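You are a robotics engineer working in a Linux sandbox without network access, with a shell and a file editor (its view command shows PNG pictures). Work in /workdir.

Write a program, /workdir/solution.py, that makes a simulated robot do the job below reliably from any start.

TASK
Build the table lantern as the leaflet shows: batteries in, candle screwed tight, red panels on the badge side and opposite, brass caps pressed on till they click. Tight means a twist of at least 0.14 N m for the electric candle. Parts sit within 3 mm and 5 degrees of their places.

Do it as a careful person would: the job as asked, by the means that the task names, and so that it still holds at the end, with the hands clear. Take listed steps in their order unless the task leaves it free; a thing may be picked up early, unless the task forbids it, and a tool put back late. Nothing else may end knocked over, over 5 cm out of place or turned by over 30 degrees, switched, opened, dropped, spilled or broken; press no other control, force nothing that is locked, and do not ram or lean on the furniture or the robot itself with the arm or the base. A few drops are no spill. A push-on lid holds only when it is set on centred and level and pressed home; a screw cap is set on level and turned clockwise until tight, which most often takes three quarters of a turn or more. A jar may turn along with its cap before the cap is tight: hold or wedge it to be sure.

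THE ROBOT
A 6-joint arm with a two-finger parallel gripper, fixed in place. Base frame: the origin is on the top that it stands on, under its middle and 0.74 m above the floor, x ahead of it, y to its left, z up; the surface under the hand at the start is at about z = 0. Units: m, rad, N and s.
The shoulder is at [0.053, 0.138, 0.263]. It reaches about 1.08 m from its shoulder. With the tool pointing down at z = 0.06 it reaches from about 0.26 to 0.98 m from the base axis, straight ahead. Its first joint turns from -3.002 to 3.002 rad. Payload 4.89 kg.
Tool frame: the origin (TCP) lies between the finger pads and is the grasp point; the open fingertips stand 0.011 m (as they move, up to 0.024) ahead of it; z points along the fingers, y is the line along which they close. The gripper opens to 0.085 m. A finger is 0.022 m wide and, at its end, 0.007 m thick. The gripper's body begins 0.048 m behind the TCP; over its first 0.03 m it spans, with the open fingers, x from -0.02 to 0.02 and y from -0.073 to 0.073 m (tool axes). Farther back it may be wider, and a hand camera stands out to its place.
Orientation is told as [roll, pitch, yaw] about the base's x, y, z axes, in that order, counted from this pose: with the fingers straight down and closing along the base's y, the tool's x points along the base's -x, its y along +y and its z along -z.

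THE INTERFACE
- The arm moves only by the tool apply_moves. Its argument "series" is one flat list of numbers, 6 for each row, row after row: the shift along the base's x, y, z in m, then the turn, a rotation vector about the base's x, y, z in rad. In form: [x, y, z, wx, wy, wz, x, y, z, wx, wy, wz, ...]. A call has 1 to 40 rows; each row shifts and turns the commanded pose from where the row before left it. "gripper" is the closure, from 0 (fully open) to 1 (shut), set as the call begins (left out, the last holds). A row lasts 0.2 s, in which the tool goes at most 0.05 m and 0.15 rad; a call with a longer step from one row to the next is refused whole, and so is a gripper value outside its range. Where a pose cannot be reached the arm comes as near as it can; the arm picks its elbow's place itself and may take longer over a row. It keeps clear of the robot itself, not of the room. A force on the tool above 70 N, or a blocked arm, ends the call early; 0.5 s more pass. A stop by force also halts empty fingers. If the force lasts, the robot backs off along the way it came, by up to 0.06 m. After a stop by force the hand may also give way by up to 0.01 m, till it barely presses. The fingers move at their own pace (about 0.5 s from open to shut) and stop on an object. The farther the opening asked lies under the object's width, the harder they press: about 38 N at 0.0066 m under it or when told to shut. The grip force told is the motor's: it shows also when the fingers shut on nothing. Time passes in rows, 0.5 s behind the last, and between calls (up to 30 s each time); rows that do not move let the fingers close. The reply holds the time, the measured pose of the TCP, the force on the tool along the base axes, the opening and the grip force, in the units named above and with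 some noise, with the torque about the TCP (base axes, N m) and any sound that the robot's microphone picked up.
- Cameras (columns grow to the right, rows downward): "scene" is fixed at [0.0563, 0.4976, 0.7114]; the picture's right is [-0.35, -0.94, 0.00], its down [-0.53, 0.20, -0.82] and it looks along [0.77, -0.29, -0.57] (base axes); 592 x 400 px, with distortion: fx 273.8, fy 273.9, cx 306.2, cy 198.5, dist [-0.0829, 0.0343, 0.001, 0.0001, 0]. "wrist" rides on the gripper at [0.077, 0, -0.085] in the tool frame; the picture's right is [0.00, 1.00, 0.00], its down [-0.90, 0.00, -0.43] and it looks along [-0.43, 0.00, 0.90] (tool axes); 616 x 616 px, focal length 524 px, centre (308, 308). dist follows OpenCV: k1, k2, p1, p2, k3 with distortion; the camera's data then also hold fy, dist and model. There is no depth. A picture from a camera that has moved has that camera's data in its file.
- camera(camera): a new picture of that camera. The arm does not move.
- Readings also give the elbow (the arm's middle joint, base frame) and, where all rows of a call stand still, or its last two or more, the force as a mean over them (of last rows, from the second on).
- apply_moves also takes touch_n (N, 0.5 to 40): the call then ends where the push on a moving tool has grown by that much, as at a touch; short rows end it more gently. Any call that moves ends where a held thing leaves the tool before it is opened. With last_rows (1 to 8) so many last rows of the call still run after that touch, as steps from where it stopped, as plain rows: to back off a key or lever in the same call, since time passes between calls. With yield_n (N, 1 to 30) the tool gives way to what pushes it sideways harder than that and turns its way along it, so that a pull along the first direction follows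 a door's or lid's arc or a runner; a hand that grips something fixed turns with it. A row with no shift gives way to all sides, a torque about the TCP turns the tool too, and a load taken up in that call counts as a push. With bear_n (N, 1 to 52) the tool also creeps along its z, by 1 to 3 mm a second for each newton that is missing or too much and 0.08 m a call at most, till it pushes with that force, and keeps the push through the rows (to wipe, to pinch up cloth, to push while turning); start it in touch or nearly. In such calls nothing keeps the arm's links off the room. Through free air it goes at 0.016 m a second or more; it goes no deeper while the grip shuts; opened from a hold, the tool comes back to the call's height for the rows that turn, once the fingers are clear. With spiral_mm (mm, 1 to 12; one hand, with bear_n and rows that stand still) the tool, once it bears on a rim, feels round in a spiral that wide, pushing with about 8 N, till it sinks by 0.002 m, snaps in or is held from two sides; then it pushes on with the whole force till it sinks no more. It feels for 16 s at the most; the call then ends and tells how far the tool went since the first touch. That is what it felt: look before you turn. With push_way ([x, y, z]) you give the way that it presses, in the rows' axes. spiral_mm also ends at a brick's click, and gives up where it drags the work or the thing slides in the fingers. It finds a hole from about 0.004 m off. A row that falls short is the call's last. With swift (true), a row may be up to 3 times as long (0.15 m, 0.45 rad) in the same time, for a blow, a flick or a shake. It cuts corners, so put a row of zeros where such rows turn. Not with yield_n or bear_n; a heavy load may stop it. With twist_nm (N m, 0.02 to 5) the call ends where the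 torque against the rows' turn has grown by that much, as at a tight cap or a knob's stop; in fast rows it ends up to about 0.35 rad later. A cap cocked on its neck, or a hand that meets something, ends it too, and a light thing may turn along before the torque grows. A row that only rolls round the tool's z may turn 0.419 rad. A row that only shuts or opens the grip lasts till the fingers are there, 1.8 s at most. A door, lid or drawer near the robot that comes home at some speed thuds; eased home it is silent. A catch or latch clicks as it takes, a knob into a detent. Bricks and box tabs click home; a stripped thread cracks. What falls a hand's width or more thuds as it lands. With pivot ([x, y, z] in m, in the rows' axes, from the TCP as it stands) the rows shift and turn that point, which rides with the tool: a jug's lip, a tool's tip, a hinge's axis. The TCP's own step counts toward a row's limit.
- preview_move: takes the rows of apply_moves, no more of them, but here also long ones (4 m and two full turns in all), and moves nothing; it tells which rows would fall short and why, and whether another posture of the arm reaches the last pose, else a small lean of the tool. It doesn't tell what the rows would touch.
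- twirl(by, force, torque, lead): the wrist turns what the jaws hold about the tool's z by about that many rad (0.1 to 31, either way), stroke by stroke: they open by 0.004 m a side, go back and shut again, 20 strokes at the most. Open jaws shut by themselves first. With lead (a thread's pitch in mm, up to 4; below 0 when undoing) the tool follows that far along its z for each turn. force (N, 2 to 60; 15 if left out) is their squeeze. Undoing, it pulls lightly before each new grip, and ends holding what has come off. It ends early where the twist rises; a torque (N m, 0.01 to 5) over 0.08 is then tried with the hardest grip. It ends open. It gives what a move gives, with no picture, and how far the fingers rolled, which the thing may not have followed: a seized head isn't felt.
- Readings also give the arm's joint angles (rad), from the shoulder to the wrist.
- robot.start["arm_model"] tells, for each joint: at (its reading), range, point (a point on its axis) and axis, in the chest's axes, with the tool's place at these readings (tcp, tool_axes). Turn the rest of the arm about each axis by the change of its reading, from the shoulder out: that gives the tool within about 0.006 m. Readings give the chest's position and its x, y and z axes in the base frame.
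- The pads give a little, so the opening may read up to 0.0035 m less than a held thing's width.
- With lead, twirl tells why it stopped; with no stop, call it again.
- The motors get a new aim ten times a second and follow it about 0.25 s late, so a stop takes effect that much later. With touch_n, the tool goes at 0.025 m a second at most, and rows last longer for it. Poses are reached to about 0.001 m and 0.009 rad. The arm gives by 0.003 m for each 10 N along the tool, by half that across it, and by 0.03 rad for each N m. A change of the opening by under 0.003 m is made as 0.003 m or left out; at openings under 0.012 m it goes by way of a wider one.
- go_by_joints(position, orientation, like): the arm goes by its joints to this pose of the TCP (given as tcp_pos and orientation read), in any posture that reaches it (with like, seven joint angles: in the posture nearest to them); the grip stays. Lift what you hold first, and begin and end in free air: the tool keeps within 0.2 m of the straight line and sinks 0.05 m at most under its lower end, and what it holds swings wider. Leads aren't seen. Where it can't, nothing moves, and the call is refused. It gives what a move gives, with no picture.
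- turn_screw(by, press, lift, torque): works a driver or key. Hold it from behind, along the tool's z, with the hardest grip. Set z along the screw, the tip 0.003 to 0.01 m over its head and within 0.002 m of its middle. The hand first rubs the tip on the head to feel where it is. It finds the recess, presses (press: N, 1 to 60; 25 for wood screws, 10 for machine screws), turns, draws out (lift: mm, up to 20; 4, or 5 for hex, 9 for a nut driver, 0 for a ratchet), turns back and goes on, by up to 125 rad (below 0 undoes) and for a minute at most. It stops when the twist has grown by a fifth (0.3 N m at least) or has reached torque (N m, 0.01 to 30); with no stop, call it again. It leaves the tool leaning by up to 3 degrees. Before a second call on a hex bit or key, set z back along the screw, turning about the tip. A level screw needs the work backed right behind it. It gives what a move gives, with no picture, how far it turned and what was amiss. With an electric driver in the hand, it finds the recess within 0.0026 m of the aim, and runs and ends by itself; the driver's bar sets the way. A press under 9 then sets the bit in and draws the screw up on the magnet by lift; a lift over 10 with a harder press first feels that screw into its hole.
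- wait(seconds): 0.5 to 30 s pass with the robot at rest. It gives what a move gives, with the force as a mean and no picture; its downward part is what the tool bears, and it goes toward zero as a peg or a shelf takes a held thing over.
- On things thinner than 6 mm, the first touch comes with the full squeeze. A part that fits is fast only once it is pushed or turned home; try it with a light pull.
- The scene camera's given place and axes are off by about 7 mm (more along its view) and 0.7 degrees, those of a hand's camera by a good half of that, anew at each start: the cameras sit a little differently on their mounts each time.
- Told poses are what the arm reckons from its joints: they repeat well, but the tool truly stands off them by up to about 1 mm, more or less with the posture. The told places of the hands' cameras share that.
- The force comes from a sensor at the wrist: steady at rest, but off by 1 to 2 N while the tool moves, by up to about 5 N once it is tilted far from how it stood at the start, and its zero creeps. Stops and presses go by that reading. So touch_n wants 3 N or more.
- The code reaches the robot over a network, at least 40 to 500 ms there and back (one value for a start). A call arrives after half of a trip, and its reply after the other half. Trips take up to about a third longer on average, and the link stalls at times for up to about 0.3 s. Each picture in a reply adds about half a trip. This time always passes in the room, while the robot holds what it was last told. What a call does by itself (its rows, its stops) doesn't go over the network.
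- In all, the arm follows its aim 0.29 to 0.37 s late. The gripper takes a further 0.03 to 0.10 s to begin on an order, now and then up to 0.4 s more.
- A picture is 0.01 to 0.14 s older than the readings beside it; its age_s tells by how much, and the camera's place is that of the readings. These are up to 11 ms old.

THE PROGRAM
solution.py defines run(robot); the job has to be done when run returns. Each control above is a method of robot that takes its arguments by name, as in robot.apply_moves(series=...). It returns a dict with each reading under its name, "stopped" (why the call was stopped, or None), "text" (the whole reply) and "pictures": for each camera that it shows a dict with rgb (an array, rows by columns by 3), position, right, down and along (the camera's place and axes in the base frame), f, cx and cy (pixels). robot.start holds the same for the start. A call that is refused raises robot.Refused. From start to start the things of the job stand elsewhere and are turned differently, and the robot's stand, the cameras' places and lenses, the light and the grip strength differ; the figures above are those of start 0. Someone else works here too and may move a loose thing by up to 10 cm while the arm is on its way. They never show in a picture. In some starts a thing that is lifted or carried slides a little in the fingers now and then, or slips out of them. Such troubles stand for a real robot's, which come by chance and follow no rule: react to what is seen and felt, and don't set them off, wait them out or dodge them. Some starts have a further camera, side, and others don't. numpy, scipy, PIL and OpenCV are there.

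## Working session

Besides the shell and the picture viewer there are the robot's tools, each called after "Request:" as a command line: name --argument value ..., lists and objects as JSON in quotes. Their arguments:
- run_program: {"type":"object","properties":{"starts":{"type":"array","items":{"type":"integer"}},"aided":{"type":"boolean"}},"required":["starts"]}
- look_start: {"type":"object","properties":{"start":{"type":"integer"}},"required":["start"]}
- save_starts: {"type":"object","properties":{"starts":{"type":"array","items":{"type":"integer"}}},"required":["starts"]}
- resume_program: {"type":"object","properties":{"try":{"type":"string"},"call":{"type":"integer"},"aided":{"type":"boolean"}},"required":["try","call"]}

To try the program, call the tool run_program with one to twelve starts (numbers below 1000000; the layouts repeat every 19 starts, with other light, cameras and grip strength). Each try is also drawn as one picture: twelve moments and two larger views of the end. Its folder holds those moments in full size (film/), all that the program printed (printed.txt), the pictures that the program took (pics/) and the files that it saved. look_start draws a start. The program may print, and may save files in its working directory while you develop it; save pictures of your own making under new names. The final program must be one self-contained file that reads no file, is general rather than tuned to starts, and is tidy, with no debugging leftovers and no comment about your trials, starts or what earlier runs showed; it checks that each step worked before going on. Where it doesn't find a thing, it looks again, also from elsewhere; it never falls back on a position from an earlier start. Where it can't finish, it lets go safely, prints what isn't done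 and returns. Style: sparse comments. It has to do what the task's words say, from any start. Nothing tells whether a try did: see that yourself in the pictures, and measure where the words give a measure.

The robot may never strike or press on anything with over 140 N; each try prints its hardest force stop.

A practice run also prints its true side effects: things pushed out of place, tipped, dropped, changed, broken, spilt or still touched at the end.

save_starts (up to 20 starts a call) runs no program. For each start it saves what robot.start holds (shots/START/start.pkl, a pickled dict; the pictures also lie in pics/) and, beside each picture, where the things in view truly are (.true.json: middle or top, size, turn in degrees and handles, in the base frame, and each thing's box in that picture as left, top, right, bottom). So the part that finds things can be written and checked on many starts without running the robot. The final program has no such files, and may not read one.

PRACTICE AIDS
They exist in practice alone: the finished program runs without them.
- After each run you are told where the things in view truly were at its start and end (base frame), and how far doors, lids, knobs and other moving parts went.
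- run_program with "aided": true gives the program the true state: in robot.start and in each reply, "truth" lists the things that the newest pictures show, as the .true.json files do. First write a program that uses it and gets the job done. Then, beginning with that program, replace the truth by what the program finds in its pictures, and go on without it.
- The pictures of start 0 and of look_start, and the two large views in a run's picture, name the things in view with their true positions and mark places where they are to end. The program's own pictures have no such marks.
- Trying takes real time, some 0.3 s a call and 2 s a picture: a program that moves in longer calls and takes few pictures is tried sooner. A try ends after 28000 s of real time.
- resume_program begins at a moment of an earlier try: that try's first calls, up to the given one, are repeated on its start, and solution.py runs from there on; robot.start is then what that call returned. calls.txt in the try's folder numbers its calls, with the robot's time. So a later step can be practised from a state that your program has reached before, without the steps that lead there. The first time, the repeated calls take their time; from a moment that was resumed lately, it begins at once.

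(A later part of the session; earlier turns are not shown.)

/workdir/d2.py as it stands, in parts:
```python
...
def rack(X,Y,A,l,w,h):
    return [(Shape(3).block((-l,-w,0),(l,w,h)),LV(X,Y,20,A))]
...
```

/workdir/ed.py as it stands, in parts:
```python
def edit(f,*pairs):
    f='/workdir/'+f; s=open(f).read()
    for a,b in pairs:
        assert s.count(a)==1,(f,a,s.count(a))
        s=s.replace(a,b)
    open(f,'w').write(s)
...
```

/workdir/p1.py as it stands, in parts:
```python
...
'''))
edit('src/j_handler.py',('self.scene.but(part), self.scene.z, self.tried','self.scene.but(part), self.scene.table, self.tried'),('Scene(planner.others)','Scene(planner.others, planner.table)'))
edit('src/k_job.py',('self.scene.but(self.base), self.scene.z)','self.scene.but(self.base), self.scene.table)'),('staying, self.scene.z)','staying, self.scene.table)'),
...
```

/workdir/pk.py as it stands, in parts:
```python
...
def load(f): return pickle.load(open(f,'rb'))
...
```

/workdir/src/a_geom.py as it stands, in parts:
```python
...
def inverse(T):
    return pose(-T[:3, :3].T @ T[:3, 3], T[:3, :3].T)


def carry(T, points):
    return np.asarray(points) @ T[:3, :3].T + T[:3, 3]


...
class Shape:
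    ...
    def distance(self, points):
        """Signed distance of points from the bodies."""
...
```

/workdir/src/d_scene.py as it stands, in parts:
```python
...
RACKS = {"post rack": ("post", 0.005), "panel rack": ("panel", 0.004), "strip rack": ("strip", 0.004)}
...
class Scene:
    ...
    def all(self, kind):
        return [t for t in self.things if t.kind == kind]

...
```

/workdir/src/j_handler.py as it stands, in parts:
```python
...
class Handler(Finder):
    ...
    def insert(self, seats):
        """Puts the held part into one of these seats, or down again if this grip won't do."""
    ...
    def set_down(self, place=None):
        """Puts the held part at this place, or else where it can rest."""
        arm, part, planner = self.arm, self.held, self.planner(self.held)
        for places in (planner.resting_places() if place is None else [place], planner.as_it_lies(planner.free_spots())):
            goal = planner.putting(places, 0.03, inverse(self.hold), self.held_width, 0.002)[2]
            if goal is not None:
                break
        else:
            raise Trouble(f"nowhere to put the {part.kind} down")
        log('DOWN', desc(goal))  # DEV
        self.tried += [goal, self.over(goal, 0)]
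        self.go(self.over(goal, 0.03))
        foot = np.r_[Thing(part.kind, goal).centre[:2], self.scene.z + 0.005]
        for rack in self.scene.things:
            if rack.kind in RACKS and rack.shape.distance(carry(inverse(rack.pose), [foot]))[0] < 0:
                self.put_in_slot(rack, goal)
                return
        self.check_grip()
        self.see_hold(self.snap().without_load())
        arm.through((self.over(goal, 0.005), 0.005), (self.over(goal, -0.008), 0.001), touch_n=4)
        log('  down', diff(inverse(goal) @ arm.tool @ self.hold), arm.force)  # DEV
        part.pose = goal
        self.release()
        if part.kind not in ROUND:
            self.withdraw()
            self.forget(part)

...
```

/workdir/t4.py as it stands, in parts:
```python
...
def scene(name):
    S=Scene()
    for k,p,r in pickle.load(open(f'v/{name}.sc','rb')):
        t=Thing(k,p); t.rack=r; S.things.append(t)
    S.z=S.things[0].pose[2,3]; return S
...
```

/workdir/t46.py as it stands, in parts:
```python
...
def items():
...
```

```bash
cd /workdir && cat src/i_finder.py && cat src/b_parts.py
```

```text
# ---------------------------------------------------------------- keeping track of things

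class Finder(Worker):
    def __init__(self, robot):
        super().__init__(robot)
        self.base, self.base_moved, self.base_checked = None, False, False
        self.last_seen, self.felt_empty, self.surveys = {}, [], 0

    @property
    def seated(self):
        return [t for t in self.scene.things if t.seat]

    def free_seats(self, kind=None):
        taken = [t.seat for t in self.seated]
        return [seat for seat in SEATS if seat not in taken and kind in (None, seat.kind)]

    def fresh_survey(self):
        """Views of the whole table. A swing to the right brings the shoulder forward, so the leaflet is sought first."""
        offset, views, unsure = (0.0, 0.15, -0.15)[self.surveys % 3], [], not self.scene.all("leaflet")
        self.surveys += 1
        self.withdraw()
        for arcs in SURVEY:
            if views and not self.lens.cast.any():
                self.lens.cast = table_colour(views)
            if views and unsure:
                self.scene.find_leaflet(Plan(views, *WORK_AREA))
            views += self.survey(arcs, offset)
        if not views:
            raise Blocked("no place to look from")
        return views

    def look_round(self):
        self.lens.error = np.eye(4)
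        views = self.fresh_survey()
        self.base = self.scene.find_base(Plan(views, *WORK_AREA), self.lens)
        if self.base is None:
            raise Trouble("the lantern's base is not to be seen")
        self.find_large_things(Plan(views, *WORK_AREA))
        if not self.scene.all("leaflet") and self.surveys < 3:
            raise Trouble("the leaflet is not to be seen")
        return views

    def find_parts(self, views):
        views += self.calibrate(views)
        plan = Plan(views, *WORK_AREA)
        self.find_large_things(plan)
        for kind in ("frame", "holder"):
            self.scene.add_found(kind, self.scene.find_flat(kind, plan), 1)
        for kind in ("candle", "battery", "cap"):
            self.follow_hints(kind, views)
        log('\n' + '\n'.join('  ' + t.kind + ' ' + desc(t.pose) for t in self.scene.things))  # DEV
        turned_right = facing_badge(self.base.pose, views, self.scene.but(self.base))
        if turned_right is None or not all(self.scene.all(kind) for kind in RACKS):
            raise Trouble("the badge or a rack is not to be seen")
        self.base.pose, self.base_moved = turned_right, False
        for part in self.scene.all("post") + self.scene.all("panel"):
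            views += self.read_marks(part, views)

    def find_large_things(self, plan):
        scene = self.scene
        scene.things, scene.table.z = [self.base] + scene.all("leaflet"), self.base.pose[2, 3]
        scene.find_leaflet(plan)
        for kind in RACKS:
            scene.find_rack(kind, plan)
        scene.table.find_outline(plan.views, scene.things)

    def calibrate(self, views):
        """Learns the table's height and colour and the camera's mounting from views round the base."""
        base, others, close = self.base, self.scene.but(self.base), []
        top = carry(base.pose, base.shape.edges[::8, 0])
        for _ in range(4):
            close.append(self.look(top, 0.27, close, [base]))
        for reach in (0.012, 0.003):
            base.pose = fit(base.shape, base.pose, views + close, (0.01, 0.01, 0.01, 0, 0, 0.1), others,
                            reach=reach, lens=self.lens).pose
        for view in close:
            self.see_lantern(view)
        base.pose[2, 3] = self.scene.table.z = self.feel_height() - 0.035
        for reach in (0.005, 0.002):
            base.pose = fit(base.shape, base.pose, views + close, (0.01, 0.01, 0, 0.002, 0.002, 0.1), others,
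                            reach=reach, lens=self.lens).pose
        log('felt base', desc(base.pose), self.lens.error[:3, 3] * 1e3, rotvec(self.lens.error[:3, :3]) * 1e3)  # DEV
        base.pose = level(*base.pose[:3, 3], heading(base.pose[:3, 0]))
        turn = np.linspace(0, 4 * PI, 120)
        ring = carry(base.pose, np.c_[np.cos(turn), np.sin(turn), 0 * turn] * np.linspace(0.12, 0.14, 120)[:, None])
        tints = tint_at(ring, views + close, self.scene.things)
        warmth = tints[:, 0] - tints[:, 2]
        self.lens.cast = self.lens.cast + np.median(tints[warmth < np.percentile(warmth, 60)], axis=0)
        return close

    def feel_height(self):
        """Touches the base's top with the shut fingers and returns its height."""
        self.open_to(0)
        spots = [carry(self.base.pose, (0.033 * a, 0.033 * b, 0.035)) for a, b in CORNERS]
        poses = [pose(spot + (fingertip(0) + 0.012) * EZ, rot(EZ * yaw) @ DOWN)
                 for spot in spots for yaw in np.arange(8) * PI / 4]
        above = max(poses, key=self.space(self.base).gap)
        self.go(shifted(above, 0.04 * EZ))
        self.see_lantern(self.snap())
        touched = self.arm.through((above, 0.005), (shifted(above, -0.025 * EZ), 0.001), touch_n=4)
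        height = self.arm.tool[2, 3] - fingertip(0)
        self.arm.fly(straight(self.arm.aim, shifted(above, 0.05 * EZ)))
        if not touched or abs(height - spots[0][2]) > 0.008:
            raise Trouble("the base is not where it was seen")
        return height

    def follow_hints(self, kind, views):
        """Adds the round things that these views hint at and that close looks from two sides bear out."""
        scene, visited, added = self.scene, [], []
        for hint in scene.find_round(kind, views):
            guess, close = Thing(kind, hint.pose), []
            if len(scene.all(kind)) == NEEDED[kind] or hint.score < CHANCE or len(visited) > 7:
                break
            if scene.room_for(guess) and all(np.linalg.norm(guess.centre - spot) > 0.04 for spot in visited):
                visited.append(guess.centre)
                with contextlib.suppress(Blocked):
                    for _ in range(2):
                        close.append(self.look(carry(guess.pose, guess.shape.cloud), 0.25, close))
                fits = [f for f in scene.find_round(kind, close) if near(f.pose, hint.pose, 0.1, 4)] + [hint]
                added += scene.add_found(kind, fits, NEEDED[kind])
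                log('  hint', kind, desc(hint.pose), hint.score, '->', fits[0].score, [desc(t.pose) for t in added[-1:]])  # DEV
        return added

    def read_marks(self, part, views):
        """Reads a panel's colour or where a post's grooves lie. Returns the closer views that this took."""
        closer = []
        while len(closer) < 6:
            if part.kind == "panel":
                reading = part.red = is_red(part.pose, views + closer, self.scene.things)
            else:
                reading = facing_grooves(part.pose, views + closer, self.scene.but(part), both=len(closer) < 3)
                part.pose = part.pose if reading is None else reading
            if reading is not None:
                log('  marks', part.kind, len(closer))  # DEV
                return closer
            closer.append(self.look(part.centre[None] + 0.03 * EZ, 0.3, closer, [part]))
        self.forget(part)
        raise Trouble(f"the sides of a {part.kind} are not to be seen")

    def lantern_shape(self):
        back = inverse(self.base.pose)
        return Assembly([(t.shape, back @ t.pose) for t in [self.base] + self.seated])

    def move_lantern(self, T):
        change = level(*T[:2, 3], self.scene.z, heading(T[:3, 0])) @ inverse(self.base.pose)
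        for thing in [self.base] + self.seated:
            thing.pose = change @ thing.pose

    def see_lantern(self, view):
        """The base's pose as this view shows it. A poor view will do only after a check from elsewhere."""
        found = fit(self.lantern_shape(), self.base.pose, [view], (0.002, 0.002, 0.0002, 0, 0, 0.01),
                    self.scene.but(self.base, *self.seated), reach=0.003)
        log('  lantern', diff(inverse(self.base.pose) @ found.pose), found.score, found.count)  # DEV
        if found.support > 1.5:
            return found.pose
        if self.base_checked:
            return self.base.pose
        self.base_moved = True
        raise Trouble("the lantern does not show where it was")

    def find_lantern(self):
        base, views = self.base, []
        shape, others = self.lantern_shape(), self.scene.but(base, self.held, *self.seated)
        for _ in range(4):
            views.append(self.look(base.pose[None, :3, 3] + 0.1 * EZ, 0.38, views, [base] + self.seated))
            plan, fits = Plan(views, base.pose[:2, 3] - 0.3, base.pose[:2, 3] + 0.3), []
            for T in plan.matches(shape, level(0, 0, self.scene.z), PI / 2, 4) + [base.pose]:
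                nearest = min((T @ turned(EZ, k * PI / 2) for k in range(4)), key=lambda P: apart(P, base.pose)[1])
                badged = facing_badge(nearest, views, others)
                fits.append(fit(shape, nearest if badged is None else badged, views, ON_TABLE, others, reach=0.006))
            best = max(fits, key=lambda f: f.score * (f.count > 100))
            log('find lantern', desc(best.pose), best.score, best.count)  # DEV
            if best.score > 0.42 and len(views) > 1:
                self.move_lantern(best.pose)
                self.base_moved, self.base_checked = False, True
                return
        raise Trouble("the lantern is not to be seen")

    def forget(self, thing):
        self.last_seen[thing.kind] = np.r_[thing.centre[:2], self.scene.z]
        self.scene.things.remove(thing)

    def see_leaflet(self, leaflet):
        """Corrects the leaflet's pose after it has been moved."""
        views = []
        with contextlib.suppress(Blocked):
            for end in (-0.12, 0.12):
                views.append(self.look(carry(leaflet.pose, [(end, 0.12, 0.21)]), 0.3, (), [leaflet]))
        found = fit(leaflet.shape, leaflet.pose, views, ON_TABLE, self.scene.but(leaflet), reach=0.012)
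        log('  seen', diff(inverse(leaflet.pose) @ found.pose), found.score, found.count)  # DEV
        if found.support > 1:
            leaflet.pose = found.pose

    def restock(self, kind):
        """Looks for a missing thing: round the spot where it was last, then all over the table."""
        spot, views = self.last_seen.pop(kind, None), []
        if kind == "leaflet":
            return self.scene.find_leaflet(Plan(self.fresh_survey(), *WORK_AREA))
        self.open_to(OPEN)
        if spot is not None:
            around = spot + 0.06 * np.array([(a, b, 0.2) for a, b in CORNERS + ((0, 0),)])
            for _ in range(4):
                views.append(self.look(around, 0.3 + 1.2 * SHAPES[kind].radius, views))
                if len(views) > 1 and self.search(kind, views):
                    return
        if not self.search(kind, views + self.fresh_survey()):
            raise Trouble(f"a {kind} is not to be found")

    def search(self, kind, views):
        """Adds missing things of this kind that show in their rack, in a seat or on the table."""
        scene, wanted, added = self.scene, NEEDED[kind], []
        fits = [(fit_racked(part, views, scene.things), None) for part in scene.empty_slots(kind)]
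        for seat in self.free_seats(kind):
            fits.append((fit(SHAPES[kind], self.base.pose @ seat.pose, views, (0.0005, 0.0005, 0.002, 0, 0, 0),
                             scene.things, reach=0.003), seat))
        log('  slots', [(round(f.score, 2), f.count) for f, _ in fits])  # DEV
        for found, seat in sorted(fits, key=lambda pair: -pair[0].score):
            if found.score > 0.55 and found.count > 40 and seat not in self.felt_empty and len(scene.all(kind)) < wanted:
                added.append(Thing(kind, self.base.pose @ seat.pose if seat else found.pose))
                added[-1].seat = seat
                scene.things.append(added[-1])
        if kind in ROUND:
            added += self.follow_hints(kind, views)
        elif len(scene.all(kind)) < wanted:
            added += scene.add_found(kind, scene.find_astray(kind, views), wanted, astray=True)
        log('search', kind, [desc(t.pose) for t in added])  # DEV
        for part in added:
            if not part.seat and (kind == "panel" or (kind == "post" and part.upright)):
                self.read_marks(part, views)
        return added

    def confirm(self, part, view):
        """Corrects the pose of a part that is about to be taken."""
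        before, rest = part.pose, Scene(self.scene.but(part), self.scene.table)
        if part.astray:
            found = fit(part.shape, before, [view], (0.002, 0.002, 0.0007, 0.02, 0.02, 0.04), rest.things)
        elif f"{part.kind} rack" in RACKS:
            found = fit(part.shape, before, [view], (0.001, 0.001, 0.0003, 0.01, 0.003, 0.01), rest.things, before, 0.002)
        else:
            turn = 0 if part.kind in ROUND and part.upright else 0.1
            found = fit(part.shape, before, [view], (0.004, 0.004, 0, 0, 0, turn), rest.things)
        log('  confirm', diff(inverse(before) @ found.pose), found.score, found.count)  # DEV
        for rival in rest.find_round(part.kind, [view]) if part.kind in ROUND else ():
            other = Thing(part.kind, rival.pose)
            if rival.score > found.score + 0.1 and np.linalg.norm(other.centre - part.centre) < 0.04 and rest.room_for(other):
                log('  rival', desc(rival.pose), rival.score)  # DEV
                found = rival
        if found.score < least_score(part.kind) - 0.02:
            self.forget(part)
            raise Trouble(f"the {part.kind} is not where it was")
        part.pose = found.pose
        if not near(before, part.pose, 0.007, 0.3):
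            raise Trouble(f"the {part.kind} has shifted")


CORNERS = ((-1, -1), (1, -1), (1, 1), (-1, 1))
RACK_SLOTS = (np.arange(4) - 1.5) * 0.055


def base_shape():
    s = Shape(3.5).patch((0, 0, 35), 75 * EX, 75 * EY).solid((-75, -75, 0), (75, 75, 35))
    s.solid((-78, -78, 0), (78, 78, 10)).circle((0, 0, 55), 19.65).drum(35, 55, 19.5)
    for a, b in CORNERS:
        s.patch((58 * a, 58 * b, 35), 6.05 * EX, 6.05 * EY)
    for a in (-1, 1):
        s.patch((8.35 * a, 0, 55), 7.27 * EX, 7.27 * EY)
    return s


def frame_shape():
    s = Shape().solid((-48, -7, 39), (48, 7, 51)).solid((-47, -6, 0), (47, 6, 12))
    s.patch((0, 0, 12), 73 * EX, 73 * EY).patch((0, 0, 0), 73 * EY, 73 * EX)
    for a in (-1, 1):
        s.patch((0, 26.5 * a, 12), 47 * EX, 20.5 * EY).patch((0, 26.5 * a, 0), 20.5 * EY, 47 * EX)
        s.solid((42 * a - 5, -6, 12), (42 * a + 5, 6, 40))
        s.solid((60 * a - 13, -73, 0), (60 * a + 13, 73, 12)).solid((-73, 60 * a - 13, 0), (73, 60 * a + 13, 12))
    for a, b in CORNERS:
        s.circle((58 * a, 58 * b, 12), 4.5)
    return s


def post_shape():
    """The grooves open toward +x and +y."""
    s = Shape(2.5).lathe([(171, 3.9), (191.8, 3.9), (194, 1.9)]).circle((0, 0, 194), 1.9)
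    s.drum(171, 191.8, 3.9).drum(171, 194, 1.9).block((-5.8, -5.8, 0), (5.8, 5.8, 21))
    g = 2.75
    section = [(-9, -9), (9, -9), (9, -g), (4, -g), (4, g), (9, g), (9, 9), (g, 9), (g, 4), (-g, 4), (-g, 9), (-9, 9)]
    for k, corner in enumerate(section):
        s.line((*section[k - 1], 171), (*corner, 171), EZ)
    s.spacing = 7
    for a, b in CORNERS:
        s.line((9 * a, 9 * b, 21), (9 * a, 9 * b, 171), a * EX, b * EY)
    for a in (-g, g):
        s.line((9, a, 21), (9, a, 171), EX).line((a, 9, 21), (a, 9, 171), EY)
    return s.solid((-9, -9, 21), (9, 9, 171))


def candle_shape():
    s = Shape(3).lathe([(0, 24), (68.5, 24)]).lathe([(70, 3), (78, 5.6), (94.5, 0.7)])
    s.circle((0, 0, 0), 24, -1, True).circle((0, 0, 0), 20, -1).circle((0, 0, 70), 23, 1, True)
    return s.drum(0, 68.5, 24).drum(0, 70, 22.5).drum(70, 86, 3).drum(70, 95, 0.6)


def cap_shape():
    dome = [(12.2 + 8.9 * np.sin(a), 8.9 * np.cos(a)) for a in np.linspace(0, 1.55, 12)]
    s = Shape(1.5).lathe([(0, 8.9)] + dome).circle((0, 0, 0), 8.9, -1, True).circle((0, 0, 0), 4, -1)
    return s.circle((0, 0, 12), 8.9, 0, True).drum(0, 13, 8.9).drum(0, 18, 6.5).drum(0, 20.7, 2.5)


def battery_shape():
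    s = Shape(1.6).lathe([(0, 6.95), (48.6, 6.85)]).circle((0, 0, 0), 6.9, -1, True).circle((0, 0, 34.8), 6.85, 0, True)
    s.circle((0, 0, 48.9), 6.55, 1, True).circle((0, 0, 50.1), 2.4, 1, True)
    return s.drum(0, 48.9, 6.85).drum(0, 50.3, 2.5)


def leaflet_shape():
    """The sheet leans back from its lower edge on the x axis toward +y."""
    low, high = np.array([0, 0, 5]), np.array([0, 149, 264])
    s = Shape(8, berth=4).patch((low + high) / 2, 210 * EX, (high - low) / 2)
    s.line(high - 210 * EX, high + 210 * EX, EZ).solid((-209, 0, 0), (209, 175, 4))
    for t in np.arange(1, 11) / 10:
        s.solid((-209, 149 * t + 1, 0), (209, 175 if t < 0.15 else 153, 4 + 259 * t))
    return s


def slab(length, width, height, spacing=4.0, foot=True):
    return Shape(spacing, least=9 if foot else 2).block((-length / 2, -width / 2, 0), (length / 2, width / 2, height), foot)


def rack_top_shape():
    s = Shape(3).patch((0, 0, 0), 105 * EX, 64 * EY).solid((-105, -64, -14), (105, 64, 0))
    for x in RACK_SLOTS / MM:
        s.patch((x, 0, 0), 3 * EX, 54.5 * EY)
    return s


SHAPES = {
    "base": base_shape(), "frame": frame_shape(), "post": post_shape(), "candle": candle_shape(),
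    "cap": cap_shape(), "battery": battery_shape(), "leaflet": leaflet_shape(),
    "panel": slab(107, 5, 112), "strip": slab(107, 5, 37, 3),
    "post rack": slab(210, 40, 26, 5, False), "panel rack": slab(210, 128, 18, 5, False),
    "strip rack": slab(210, 128, 14, 5, False), "holder": slab(80, 32, 16, 4, False),
}
RACK_TOP = rack_top_shape()
FRAME_HANDLE = Shape(2).block((-47.4, -6.4, 39.6), (47.4, 6.4, 50.4))


class Assembly(Shape):
    """Shapes at their seats, as one."""

    def __init__(self, members):
        super().__init__()
        self.members = [(shape, seat, inverse(seat)) for shape, seat in members]
        self.bounds = members[0][0].bounds

    def outline(self, eye):
        parts = []
        for shape, seat, back in self.members:
            points, tangents, facing = shape.outline(carry(back, eye))
            parts.append((carry(seat, points), tangents @ seat[:3, :3].T, facing))
        return [np.concatenate(p) for p in zip(*parts)]

    def hides(self, eye, points, grow):
        return np.any([shape.hides(carry(back, eye), carry(back, points), grow) for shape, _, back in self.members], 0)


class Thing:
    def __init__(self, kind, place):
        self.kind, self.shape, self.pose = kind, SHAPES[kind], place
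        self.seat = None
        self.red = self.secured = self.astray = False

    @property
    def way_up(self):
        return self.pose[:3, 2] if self.upright else EZ

    @property
    def centre(self):
        return carry(self.pose, np.mean(self.shape.bounds, axis=0))

    @property
    def upright(self):
        return self.pose[2, 2] > 0.9


def fingertip(width):
    """How far the fingertips stand ahead of the TCP at this opening."""
    return np.sqrt(0.057 ** 2 - (width / 2 - 0.0061) ** 2) - 0.0327


@functools.cache
def hand_shape(width):
    """What the fingers hide from the camera at an opening given in mm."""
    s, tip = Shape(), fingertip(width * MM) / MM
    for side in (-1, 1):
        for x, inner, outer, back, front in ((11, 1, 7, 38, 0), (12, 3, 14, 45, 7), (19, 1, 32, 90, 40)):
            y = sorted((side * (width / 2 + inner), side * (width / 2 + outer)))
            s.solid((-x, y[0], tip - back), (x, y[1], tip - front))
    return s
```

```bash
cd /workdir && cat src/e_arm.py; cat harness.py; cat tr.py; cat ed.py
```

```text
# ---------------------------------------------------------------- the arm

SHOULDER, MAST = np.array([0.06, 0.0, 0.263]), np.array([-0.082, -0.204])
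UPPER_ARM, FOREARM, WRIST, SIDESTEP, HAND = 0.425, 0.392, 0.1, 0.134, 0.242
JOINT_LOW = np.array([-2.4, -1.0, 0.22, -1.0, 0.45, -2.98])
JOINT_HIGH = np.array([2.0, 1.8, 2.72, 4.6, 2.6, 2.98])
LEEWAY, OPEN = 0.2, 0.085
NO_LOAD = np.zeros((0, 3))


class Trouble(Exception):
    """A step did not go as planned."""


class Blocked(Trouble):
    """The arm cannot get to where it should."""


def joints_for(T, leeway=0.0):
    """The joint angles for a tool pose with the elbow up, or None."""
    z = T[:3, 2]
    hub = T[:3, 3] - HAND * z - SHOULDER
    swing = heading(hub) - np.arcsin(min(SIDESTEP / np.hypot(hub[0], hub[1]), 1))
    ahead, left = np.array([np.cos(swing), np.sin(swing), 0]), np.array([-np.sin(swing), np.cos(swing), 0])
    pitch = np.arctan2(-z @ ahead, -z[2])
    link = np.cos(pitch) * ahead - np.sin(pitch) * EZ
    out, up = (hub - WRIST * link) @ ahead, (hub - WRIST * link)[2]
    cosine = (out ** 2 + up ** 2 - UPPER_ARM ** 2 - FOREARM ** 2) / (2 * UPPER_ARM * FOREARM)
    if abs(cosine) > 1:
        return None
    elbow = np.arccos(cosine)
    lift = np.arctan2(out, up) - np.arctan2(FOREARM * np.sin(elbow), UPPER_ARM + FOREARM * cosine)
    roll = np.arctan2(link @ T[:3, 1], -link @ T[:3, 0])
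    q = np.array([swing, lift, elbow, lift + elbow - pitch, np.arccos(np.clip(z @ left, -1, 1)), roll])
    return q if np.all((JOINT_LOW - leeway < q) & (q < JOINT_HIGH + leeway)) else None


def skeleton(q):
    """The arm's left direction, its elbow, wrist and hub, and the tool pose."""
    ahead, left = np.array([np.cos(q[0]), np.sin(q[0]), 0]), np.array([-np.sin(q[0]), np.cos(q[0]), 0])
    pitch = q[1] + q[2] - q[3]
    elbow = SHOULDER + UPPER_ARM * (np.sin(q[1]) * ahead + np.cos(q[1]) * EZ)
    wrist = elbow + FOREARM * (np.sin(q[1] + q[2]) * ahead + np.cos(q[1] + q[2]) * EZ)
    hub = wrist + SIDESTEP * left + WRIST * (np.cos(pitch) * ahead - np.sin(pitch) * EZ)
    axes = rot(EZ * q[0]) @ rot(EY * pitch) @ rot(EX * (PI / 2 - q[4])) @ DOWN @ rot(EZ * q[5])
    return left, elbow, wrist, hub, pose(hub + HAND * axes[:, 2], axes)


def tool_at(q):
    return skeleton(q)[-1]


def beads(a, b, radius, count):
    return np.c_[a + np.linspace(0, 1, count)[:, None] * (b - a), np.full(count, radius)]


def packed(low, high):
    """Balls that fill a box given in mm."""
    low, high = np.minimum(low, high) * MM, np.maximum(low, high) * MM
    r = min(high - low) / 2
    grid = [np.linspace(a + r, b - r, 1 + int(np.ceil((b - a - 2 * r) / (1.4 * r) - 0.01))) for a, b in zip(low, high)]
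    return np.array([(*p, r) for p in itertools.product(*grid)] + [(*p, 0) for p in itertools.product(*zip(low, high))])


@functools.cache
def hand_balls(width):
    """The hand at an opening given in mm, as balls in the tool's frame."""
    tip, half = fingertip(width * MM) / MM, width / 2
    boxes = [((-20, -65 - width / 10, -85), (20, 65 + width / 10, -58)), ((-20, -40, -70), (20, 40, -48)),
             ((-58, -18, -128), (-35, 18, -92)), ((40, -16, -135), (101, 16, -88))]
    for s in (-1, 1):
        boxes += [((-11, s * half, tip - 38), (11, s * (half + 7), tip)),
                  ((-12, s * (half + 3), tip - 45), (12, s * (half + 13), tip - 12)),
                  ((-17, s * (half + 2), tip - 60), (17, s * (half + 31), tip - 42)),
                  ((-19, s * half, -70), (19, s * (53 + 0.24 * width), tip - 58))]
    return np.concatenate([packed(*box) for box in boxes] + [beads(-0.11 * EZ, -0.15 * EZ, 0.042, 3)])


def body_balls(q, width, load):
    """The arm, the hand and the points that it carries, or None where the robot would meet itself."""
    left, elbow, wrist, hub, T = skeleton(q)
    side, z = wrist + SIDESTEP * left, T[:3, 2]
    hand = np.concatenate([hand_balls(round(width / MM)), np.c_[load, np.zeros(len(load))]])
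    hand = np.c_[carry(T, hand[:, :3]), hand[:, 3]]
    limbs = np.concatenate([beads(SHOULDER - 0.12 * EZ, SHOULDER, 0.08, 3),
                            beads(SHOULDER + 0.14 * left, elbow + 0.14 * left, 0.07, 13),
                            beads(elbow + 0.15 * left, elbow + 0.01 * left, 0.068, 5),
                            beads(elbow + 0.007 * left, wrist + 0.007 * left, 0.046, 17)])
    if np.min(cdist(hand[:, :3], limbs[:, :3]) - hand[:, 3:] - limbs[:, 3]) < 0.011:
        return None
    if np.min(np.linalg.norm(limbs[:, :2] - MAST, axis=1) - limbs[:, 3]) < 0.062 or cdist([wrist], limbs[:3, :3]).min() < 0.168:
        return None
    return np.concatenate([hand, limbs, [(*wrist, 0.061), (*(SHOULDER + 0.14 * left), 0.076)],
                           beads(wrist - 0.02 * left, side, 0.047, 5),
                           beads(side + 0.2 * (side - hub), hub, 0.045, 4), beads(hub - 0.02 * z, hub + 0.07 * z, 0.045, 3)])


def shoulder_gap(thing, swing=-1.3):
    """How near the shoulder comes to a thing as the arm swings from the left to this angle."""
    swings = np.linspace(1.0, swing, 60)
    path = SHOULDER + 0.14 * np.c_[-np.sin(swings), np.cos(swings), 0 * swings]
    return thing.shape.distance(carry(inverse(thing.pose), path)).min() - 0.076


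def joint_line(a, b):
    """Tool poses, a row apart, that take the joints straight from a to b."""
    steps = max(1, int(np.ceil(np.abs(b - a).max() / 0.14)))
    while True:
        poses = [tool_at(a + (b - a) * t) for t in np.linspace(0, 1, steps + 1)]
        most = np.max([np.divide(apart(*pair), (0.046, 0.14)) for pair in zip(poses, poses[1:])])
        if most <= 1:
            return poses[1:]
        steps = int(steps * most) + 1


def straight(A, B, stride=0.04):
    return between(A, B, max(1, int(np.ceil(np.max(np.divide(apart(A, B), (stride, min(0.14, 8 * stride))))))))


class Space:
    """Tells where the arm may go among some things, with a given opening and load."""

    def __init__(self, things, floor, width=OPEN, load=NO_LOAD, slack=0.0):
        self.things = [(t.shape, inverse(t.pose), t.centre) for t in things]
        self.floor, self.width, self.load, self.slack = floor, width, load, slack

    def gaps(self, postures):
        """The clearance at each posture, or -1 all through if any cannot be taken."""
        balls = []
        for q in postures:
            balls.append(None if q is None else body_balls(q, self.width, self.load))
            if balls[-1] is None:
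                return np.full(len(postures), -1.0)
        centres, radii = np.array(balls)[..., :3], np.array(balls)[..., 3]
        heights = centres[..., 2] - radii - self.floor
        gaps = np.minimum(np.minimum(5 * heights, heights + 0.005), 0.04)
        for shape, back, middle in self.things:
            close = np.sum((centres - middle) ** 2, axis=-1) < (radii + shape.radius + 0.05) ** 2
            if close.any():
                gaps[close] = np.minimum(gaps[close], shape.distance(carry(back, centres[close])) - radii[close])
        return gaps.min(1) + self.slack

    def gap(self, *poses):
        """The least clearance on straight lines through these tool poses."""
        way = list(poses[:1]) + [T for pair in zip(poses, poses[1:]) for T in straight(*pair, 0.015)]
        postures = [joints_for(T) for T in way]
        least = self.gaps(postures).min()
        return -1.0 if least > -1 and np.abs(np.diff(postures, axis=0)).max(initial=0) > 0.5 else least

    def open_between(self, a, b, room, first=1.0, last=1.0):
        """Whether the joints can go straight with this much room, or less near a tight end."""
        length = np.abs(b - a) @ (0.8, 0.8, 0.55, 0.35, 0.35, 0.1)
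        t = np.linspace(0, 1, int(length / 0.02) + 4)
        first, last = (0.6 * min(gap, 3 * gap - 0.001) for gap in (first, last))
        need = np.minimum(np.minimum(first + 8 * room * length * t, last + 8 * room * length * (1 - t)), room)
        return all(np.all(self.gaps(a + (b - a) * t[k::4, None]) > need[k::4]) for k in (2, 0, 1, 3))

    def route(self, A, B):
        """Postures that lead from one tool pose to the other, straight or up and over, or None."""
        a, b = joints_for(A, LEEWAY), joints_for(B, LEEWAY / 3)
        if a is None or b is None:
            return None
        first, last = self.gaps([a, b])
        for room in (0.025, 0.012, 0.005):
            if self.open_between(a, b, room, first, last):
                return [a, b]
            leaving, coming = [], []
            for height, righted in itertools.product(self.floor + np.arange(0.16, 0.56, 0.065), (False, True)):
                for T, q, gap, found, others in ((A, a, first, leaving, coming), (B, b, last, coming, leaving)):
                    via = raised(T, height, righted)
                    if via is None or any(np.abs(via - v).max() < 0.03 for v in found):
                        continue
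                    if self.open_between(q, via, room, gap):
                        found.append(via)
                        for other in others[:-3:-1]:
                            if self.open_between(via, other, room):
                                return [a, via, other, b] if found is leaving else [a, other, via, b]
        return None

    def way_out(self, T):
        """Postures that wind from a hemmed-in pose up into open air, found by a random tree, or None."""
        chance, ways = np.random.default_rng(0), [(T, [joints_for(T, LEEWAY)])]
        for _ in range(1500 if joints_for(T, LEEWAY) is not None else 0):
            A, way = ways[min(int(chance.exponential(0.2 * len(ways))), len(ways) - 1)]
            gap = self.gaps(way[-1:])[0]
            if A[2, 3] > self.floor + 0.36 and gap > 0.025:
                return way
            B = pose(A[:3, 3] + 0.01 * (EZ - A[:3, 2]) + chance.normal(0, 0.015, 3), rot(chance.normal(0, 0.08, 3)) @ A[:3, :3])
            q = joints_for(B)
            if q is not None and self.open_between(way[-1], q, 0.006, gap):
                direct = len(way) > 1 and self.open_between(way[-2], q, 0.006, self.gaps(way[-2:-1])[0])
                ways.append((B, (way[:-1] if direct else way) + [q]))
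                ways.sort(key=lambda w: -w[0][2, 3])
        return None

    def winding_route(self, A, B):
        out, home = self.way_out(A), self.way_out(B)
        across = out and home and self.route(tool_at(out[-1]), tool_at(home[-1]))
        return across and out[:-1] + across + home[-2::-1]


def raised(T, height, righted):
    """A posture with the tool over this pose, drawn in or out as far as the reach needs."""
    axes = T[:3, :3]
    if righted:
        axes = rot(unit(np.cross(axes[:, 2], -EZ)) * np.arccos(np.clip(-axes[2, 2], -1, 1))) @ axes
    for scale in (1, 0.97, 0.94, 0.9, 0.85, 0.78, 0.7, 1.15, 1.4):
        q = joints_for(pose((*T[:2, 3] * scale, max(height, T[2, 3])), axes))
        if q is not None:
            return q
    return None


class Arm:
    def __init__(self, robot):
        self.robot, self.reading = robot, robot.start
        self.aim, self.doubt = self.tool, np.full(6, 0.3)
        self.clicked = self.leant = False

    @property
    def tool(self):
        return pose(self.reading["tcp_pos"], Rotation.from_euler("xyz", self.reading["orientation"]).as_matrix() @ DOWN)

    @property
    def width(self):
        return float(np.clip(self.reading["width"], 0, OPEN))

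    @property
    def force(self):
        return np.array(self.reading["contact_force"])

    @property
    def twist(self):
        return self.reading["torque"][2]

    def heed_reply(self):
        """Notes what the last reply tells. Returns why the move counts as cut short, if it does."""
        text = self.reading["text"]
        self.clicked |= "snap" in text or "click" in text
        if "leant on" in text and not self.leant:
            self.leant = True
            return "the arm touched something"
        return "a pose is out of reach" if "out of reach" in text else self.reading["stopped"]

    def follow(self, poses, **options):
        """Sends one row for each pose. Returns why the robot stopped, if it did."""
        for first in range(0, len(poses), 40):
            way = [self.aim] + poses[first:first + 40]
            rows = [(*(B[:3, 3] - A[:3, 3]), *rotvec(B[:3, :3] @ A[:3, :3].T)) for A, B in zip(way, way[1:])]
            self.reading = self.robot.apply_moves(series=[float(v) for row in rows for v in row], **options)
            self.aim, stopped, tool = way[-1], self.heed_reply(), self.tool
            if stopped and "row's line" in stopped:
                passed = [T for pair in zip(way, way[1:]) for T in [pair[0]] + straight(*pair, 0.0002)]
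                self.aim = min(passed, key=lambda T: np.hypot(*np.multiply(apart(T, tool), (1, 0.05))))
                self.doubt += 50 * unit(np.multiply(rows[-1], (1, 1, 1, 0.05, 0.05, 0.05))) ** 2
            elif stopped or "bear_n" in options or "yield_n" in options:
                self.lose_track()
            if stopped:
                return stopped
        return None

    def through(self, *stations, **options):
        """Goes straight from station to station, each a pose and the stride to reach it with."""
        poses = [self.aim]
        for T, stride in stations:
            poses += straight(poses[-1], T, stride)
        return self.follow(poses[1:], **options)

    def line(self, T, stride=0.04, **options):
        return self.through((T, stride), **options)

    def shift(self, by, stride=0.04, **options):
        return self.line(shifted(self.aim, by), stride, **options)

    def fly(self, poses, **options):
        """A move through free air, at whose end the reckoned aim is checked against the reading."""
        stopped = self.follow(poses + poses[-1:], **options)
        if stopped:
            raise Trouble(stopped)
        tool, gain = self.tool, self.doubt / (self.doubt + 1)
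        self.aim = pose(self.aim[:3, 3] + gain[:3] * (tool - self.aim)[:3, 3],
                        rot(gain[3:] * rotvec(tool[:3, :3] @ self.aim[:3, :3].T)) @ self.aim[:3, :3])
        self.doubt = gain
        if apart(tool, self.aim)[0] > 0.003:
            self.lose_track()

    def lose_track(self):
        self.aim, self.doubt = self.tool, np.full(6, 50.0)

    def grip(self, width):
        self.follow([self.aim] * 2, gripper=float(np.clip(1 - width / OPEN, 0, 1)))
# ---- development harness
import pickle, time, base64, zlib, traceback
np.set_printoptions(suppress=True, linewidth=200, precision=2)
CALLS = [0]
VERBOSE = [False]
def desc(T): return f'({T[0,3]*1e3:.1f},{T[1,3]*1e3:.1f},{T[2,3]*1e3:.1f}) yaw {np.degrees(heading(T[:3,0] if abs(T[2,2])>.7 else T[:3,2])):.1f} tilt {np.degrees(np.arccos(np.clip(T[2,2],-1,1))):.1f}'
def diff(T): return 'd(%.1f,%.1f,%.1f)mm r(%.0f,%.0f,%.0f)' % (*T[:3,3]*1e3, *rotvec(T[:3,:3])*1e3)
T0 = time.time()
def log(*a): print(f'[{CALLS[0]} {time.time()-T0:.0f}s]', *[f'{x:.3g}' if isinstance(x, float) else x for x in a], file=LOG, flush=True)
LOG = open('log.txt', 'w')
RAW = open('raw.txt', 'w')
class Counted:
    def __init__(s, robot): s._r = robot; s.start = robot.start; s.Refused = robot.Refused; s.truth = None
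    def __getattr__(s, name):
        def call(**k):
            r = getattr(s._r, name)(**k); CALLS[0] += 1
            s.truth = r.get('truth', s.truth)
            if 'tcp_pos' in r:
                ser = np.array(k.get('series', [0]*6)).reshape(-1, 6)
                print(CALLS[0], name[:5], len(ser), ser.sum(0)*1e3, {a: b for a, b in k.items() if a != 'series'}, 't', r['time_s'], np.array(r['tcp_pos'])*1e3, r['orientation'], 'F', r['contact_force'], 'M', r['torque'], 'w', r['width'], r['grasp_force'], r['stopped'], '|', ' '.join(l for l in r['text'].split('\n') if not l.startswith(('time_s', 'tcp_pos', 'orientation', 'contact_force', 'torque', 'width', 'grasp_force', 'joint angles', 'elbow', 'chest'))), file=RAW, flush=True)
            return r
        return call
_snap = Worker.snap
def snap(self):
    v = _snap(self); v.call = CALLS[0]
    pickle.dump(dict(jpg=cv2.imencode('.jpg', v.rgb, [1, 98, cv2.IMWRITE_JPEG_SAMPLING_FACTOR, cv2.IMWRITE_JPEG_SAMPLING_FACTOR_444])[1], told=v.told, tool=v.tool, width=self.arm.width, f=v.focal, mid=v.middle, state=state(self), truth=self.arm.robot.truth), open('v%03d.pkl' % CALLS[0], 'wb'))
    tr = self.arm.robot.truth
    if tr and self.held:
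        tr = tr['things'] if isinstance(tr, dict) else tr
        c = [t for t in tr if self.held.kind in t['name'] and 'rack' not in t['name'] and 'holder' not in t['name'] and 'centre' in t]
        if c:
            t = min(c, key=lambda t: np.linalg.norm(self.held.centre - t['centre'])); d = (t['centre'] - self.held.centre) * 1e3
            log('  true' if np.linalg.norm(d) < 2.2 else '  TRUE', d.round(1), 'tilt', t['tilt'])
    return v
Worker.snap = snap
def state(w):
    th = w.scene.things
    L = lambda v: v.tolist() if isinstance(v, (np.ndarray, np.generic)) else SEATS.index(v) if isinstance(v, Seat) else v
    return dict(err=w.lens.error.tolist(), cast=w.lens.cast.tolist(), z=float(w.scene.z), outline=L(w.scene.table.outline), aim=w.arm.aim.tolist(), held=th.index(w.held) if w.held in th else None, hold=None if w.hold is None else w.hold.tolist(),
        things=[{k: L(v) for k, v in t.__dict__.items() if k != 'shape'} for t in th], extra={k: L(v) for k, v in w.__dict__.items() if isinstance(v, (bool, int, float, str, np.ndarray)) and k != 'hold'},
        chores=[c.__name__ for c in w.chores], due={k: L(v) for k, v in w.leaflet_due.items()}, last_seen={k: L(v) for k, v in w.last_seen.items()})
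def save(w):
    pickle.dump(state(w), open('st%03d.pkl' % CALLS[0], 'wb'))
def restore(w, s):
    w.lens.error, w.lens.cast, w.scene.table.z, w.arm.aim = np.array(s['err']), np.array(s['cast'], np.float32), s['z'], np.array(s['aim'])
    w.scene.things = []; A = lambda d: {k: np.array(v) if isinstance(v, list) else v for k, v in d.items()}
    for d in s['things']:
        t = Thing(d['kind'], None); t.__dict__.update(A(d)); w.scene.things.append(t)
        if t.seat is not None: t.seat = SEATS[t.seat]
    w.base = (w.scene.all('base') or [None])[0]; w.held = None if s['held'] is None else w.scene.things[s['held']]; w.hold = None if s['hold'] is None else np.array(s['hold'])
    if s.get('outline'): w.scene.table.outline = cv2.boxPoints(cv2.minAreaRect(np.array(s['outline'], np.float32)))
    elif w.scene.all('post rack'):
        P = w.scene.all('post rack')[0].pose; P = level(*P[:3, 3], wrap(heading(P[:3, 1]), PI))
        w.scene.table.outline = carry(P, [(-.27, -.75, 0), (.31, -.75, 0), (.31, .33, 0), (-.27, .33, 0)])[:, :2].astype(np.float32)
    w.__dict__.update(A(s.get('extra', {}))); w.chores = [getattr(w, c) for c in s['chores']]; w.last_seen = A(s['last_seen']); w.leaflet_due = A(s.get('due', {}))
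"""tr.py run name : when a thing's true place changes"""
import glob,pickle,sys,numpy as np
last=[]
for f in sorted(glob.glob(f'/workdir/runs/{sys.argv[1]}*/v*.pkl'),key=lambda f:int(f.split('/v')[-1][:-4])):
    tr=pickle.load(open(f,'rb'))['truth']
    tr=tr['things'] if isinstance(tr,dict) else tr or []
    for t in tr:
        if sys.argv[2] in t['name'] and 'rack' not in t['name'] and 'centre' in t and all(np.linalg.norm(np.subtract(t['centre'],c))>.004 for c in last):
            last.append(t['centre']); print(f.split('/v')[-1][:-4],t['name'],(np.array(t['centre'])*1e3).round(),t.get('tilt'))
def edit(f,*pairs):
    f='/workdir/'+f; s=open(f).read()
    for a,b in pairs:
        assert s.count(a)==1,(f,a,s.count(a))
        s=s.replace(a,b)
    open(f,'w').write(s)
def swap(f,start,end,new):
    f='/workdir/'+f; s=open(f).read(); a=s.index(start); b=s.index(end,a+1) if end else len(s)
    open(f,'w').write(s[:a]+new+s[b:])
```

```bash
cd /workdir && python3 - <<'E'
import sys; sys.path.insert(0,'/workdir')
from ed import *
edit('src/j_handler.py',("""        for rack in self.scene.things:
            if rack.kind in RACKS and rack.shape.distance(carry(inverse(rack.pose), [foot]))[0] < 0:
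""","""        for rack in self.scene.all("panel rack") + self.scene.all("strip rack"):
            if rack.shape.distance(carry(inverse(rack.pose), [foot]))[0] < 0:
"""))
E
ls runs | tail -12; ls runs/044_start132 | head -20; python3 - <<'E'
import glob,pickle
fs=sorted(glob.glob('/workdir/runs/044_start132/v*.pkl'),key=lambda f:int(f.split('/v')[-1][:-4]))
import numpy as np
last=None
for f in fs:
    tr=pickle.load(open(f,'rb'))['truth']
    tr=tr['things'] if isinstance(tr,dict) else tr or []
    for t in tr:
        if 'candle' in t['name']:
            c={k:v for k,v in t.items() if k in('name','centre','top','tilt')}
            if c!=last: print(f.split('/v')[-1],c)
            last=c
E
```

```text
042_start122
043_start126
043_start127
043_start128
043_start129
043_start130
043_start131
044_start132
044_start133
044_start134
044_start135
044_start136
calls.txt
film.png
log.txt
printed.txt
raw.txt
solution.py
st068.pkl
st079.pkl
st085.pkl
st092.pkl
st098.pkl
st105.pkl
st111.pkl
st118.pkl
st124.pkl
st134.pkl
st140.pkl
st143.pkl
st173.pkl
st195.pkl
```

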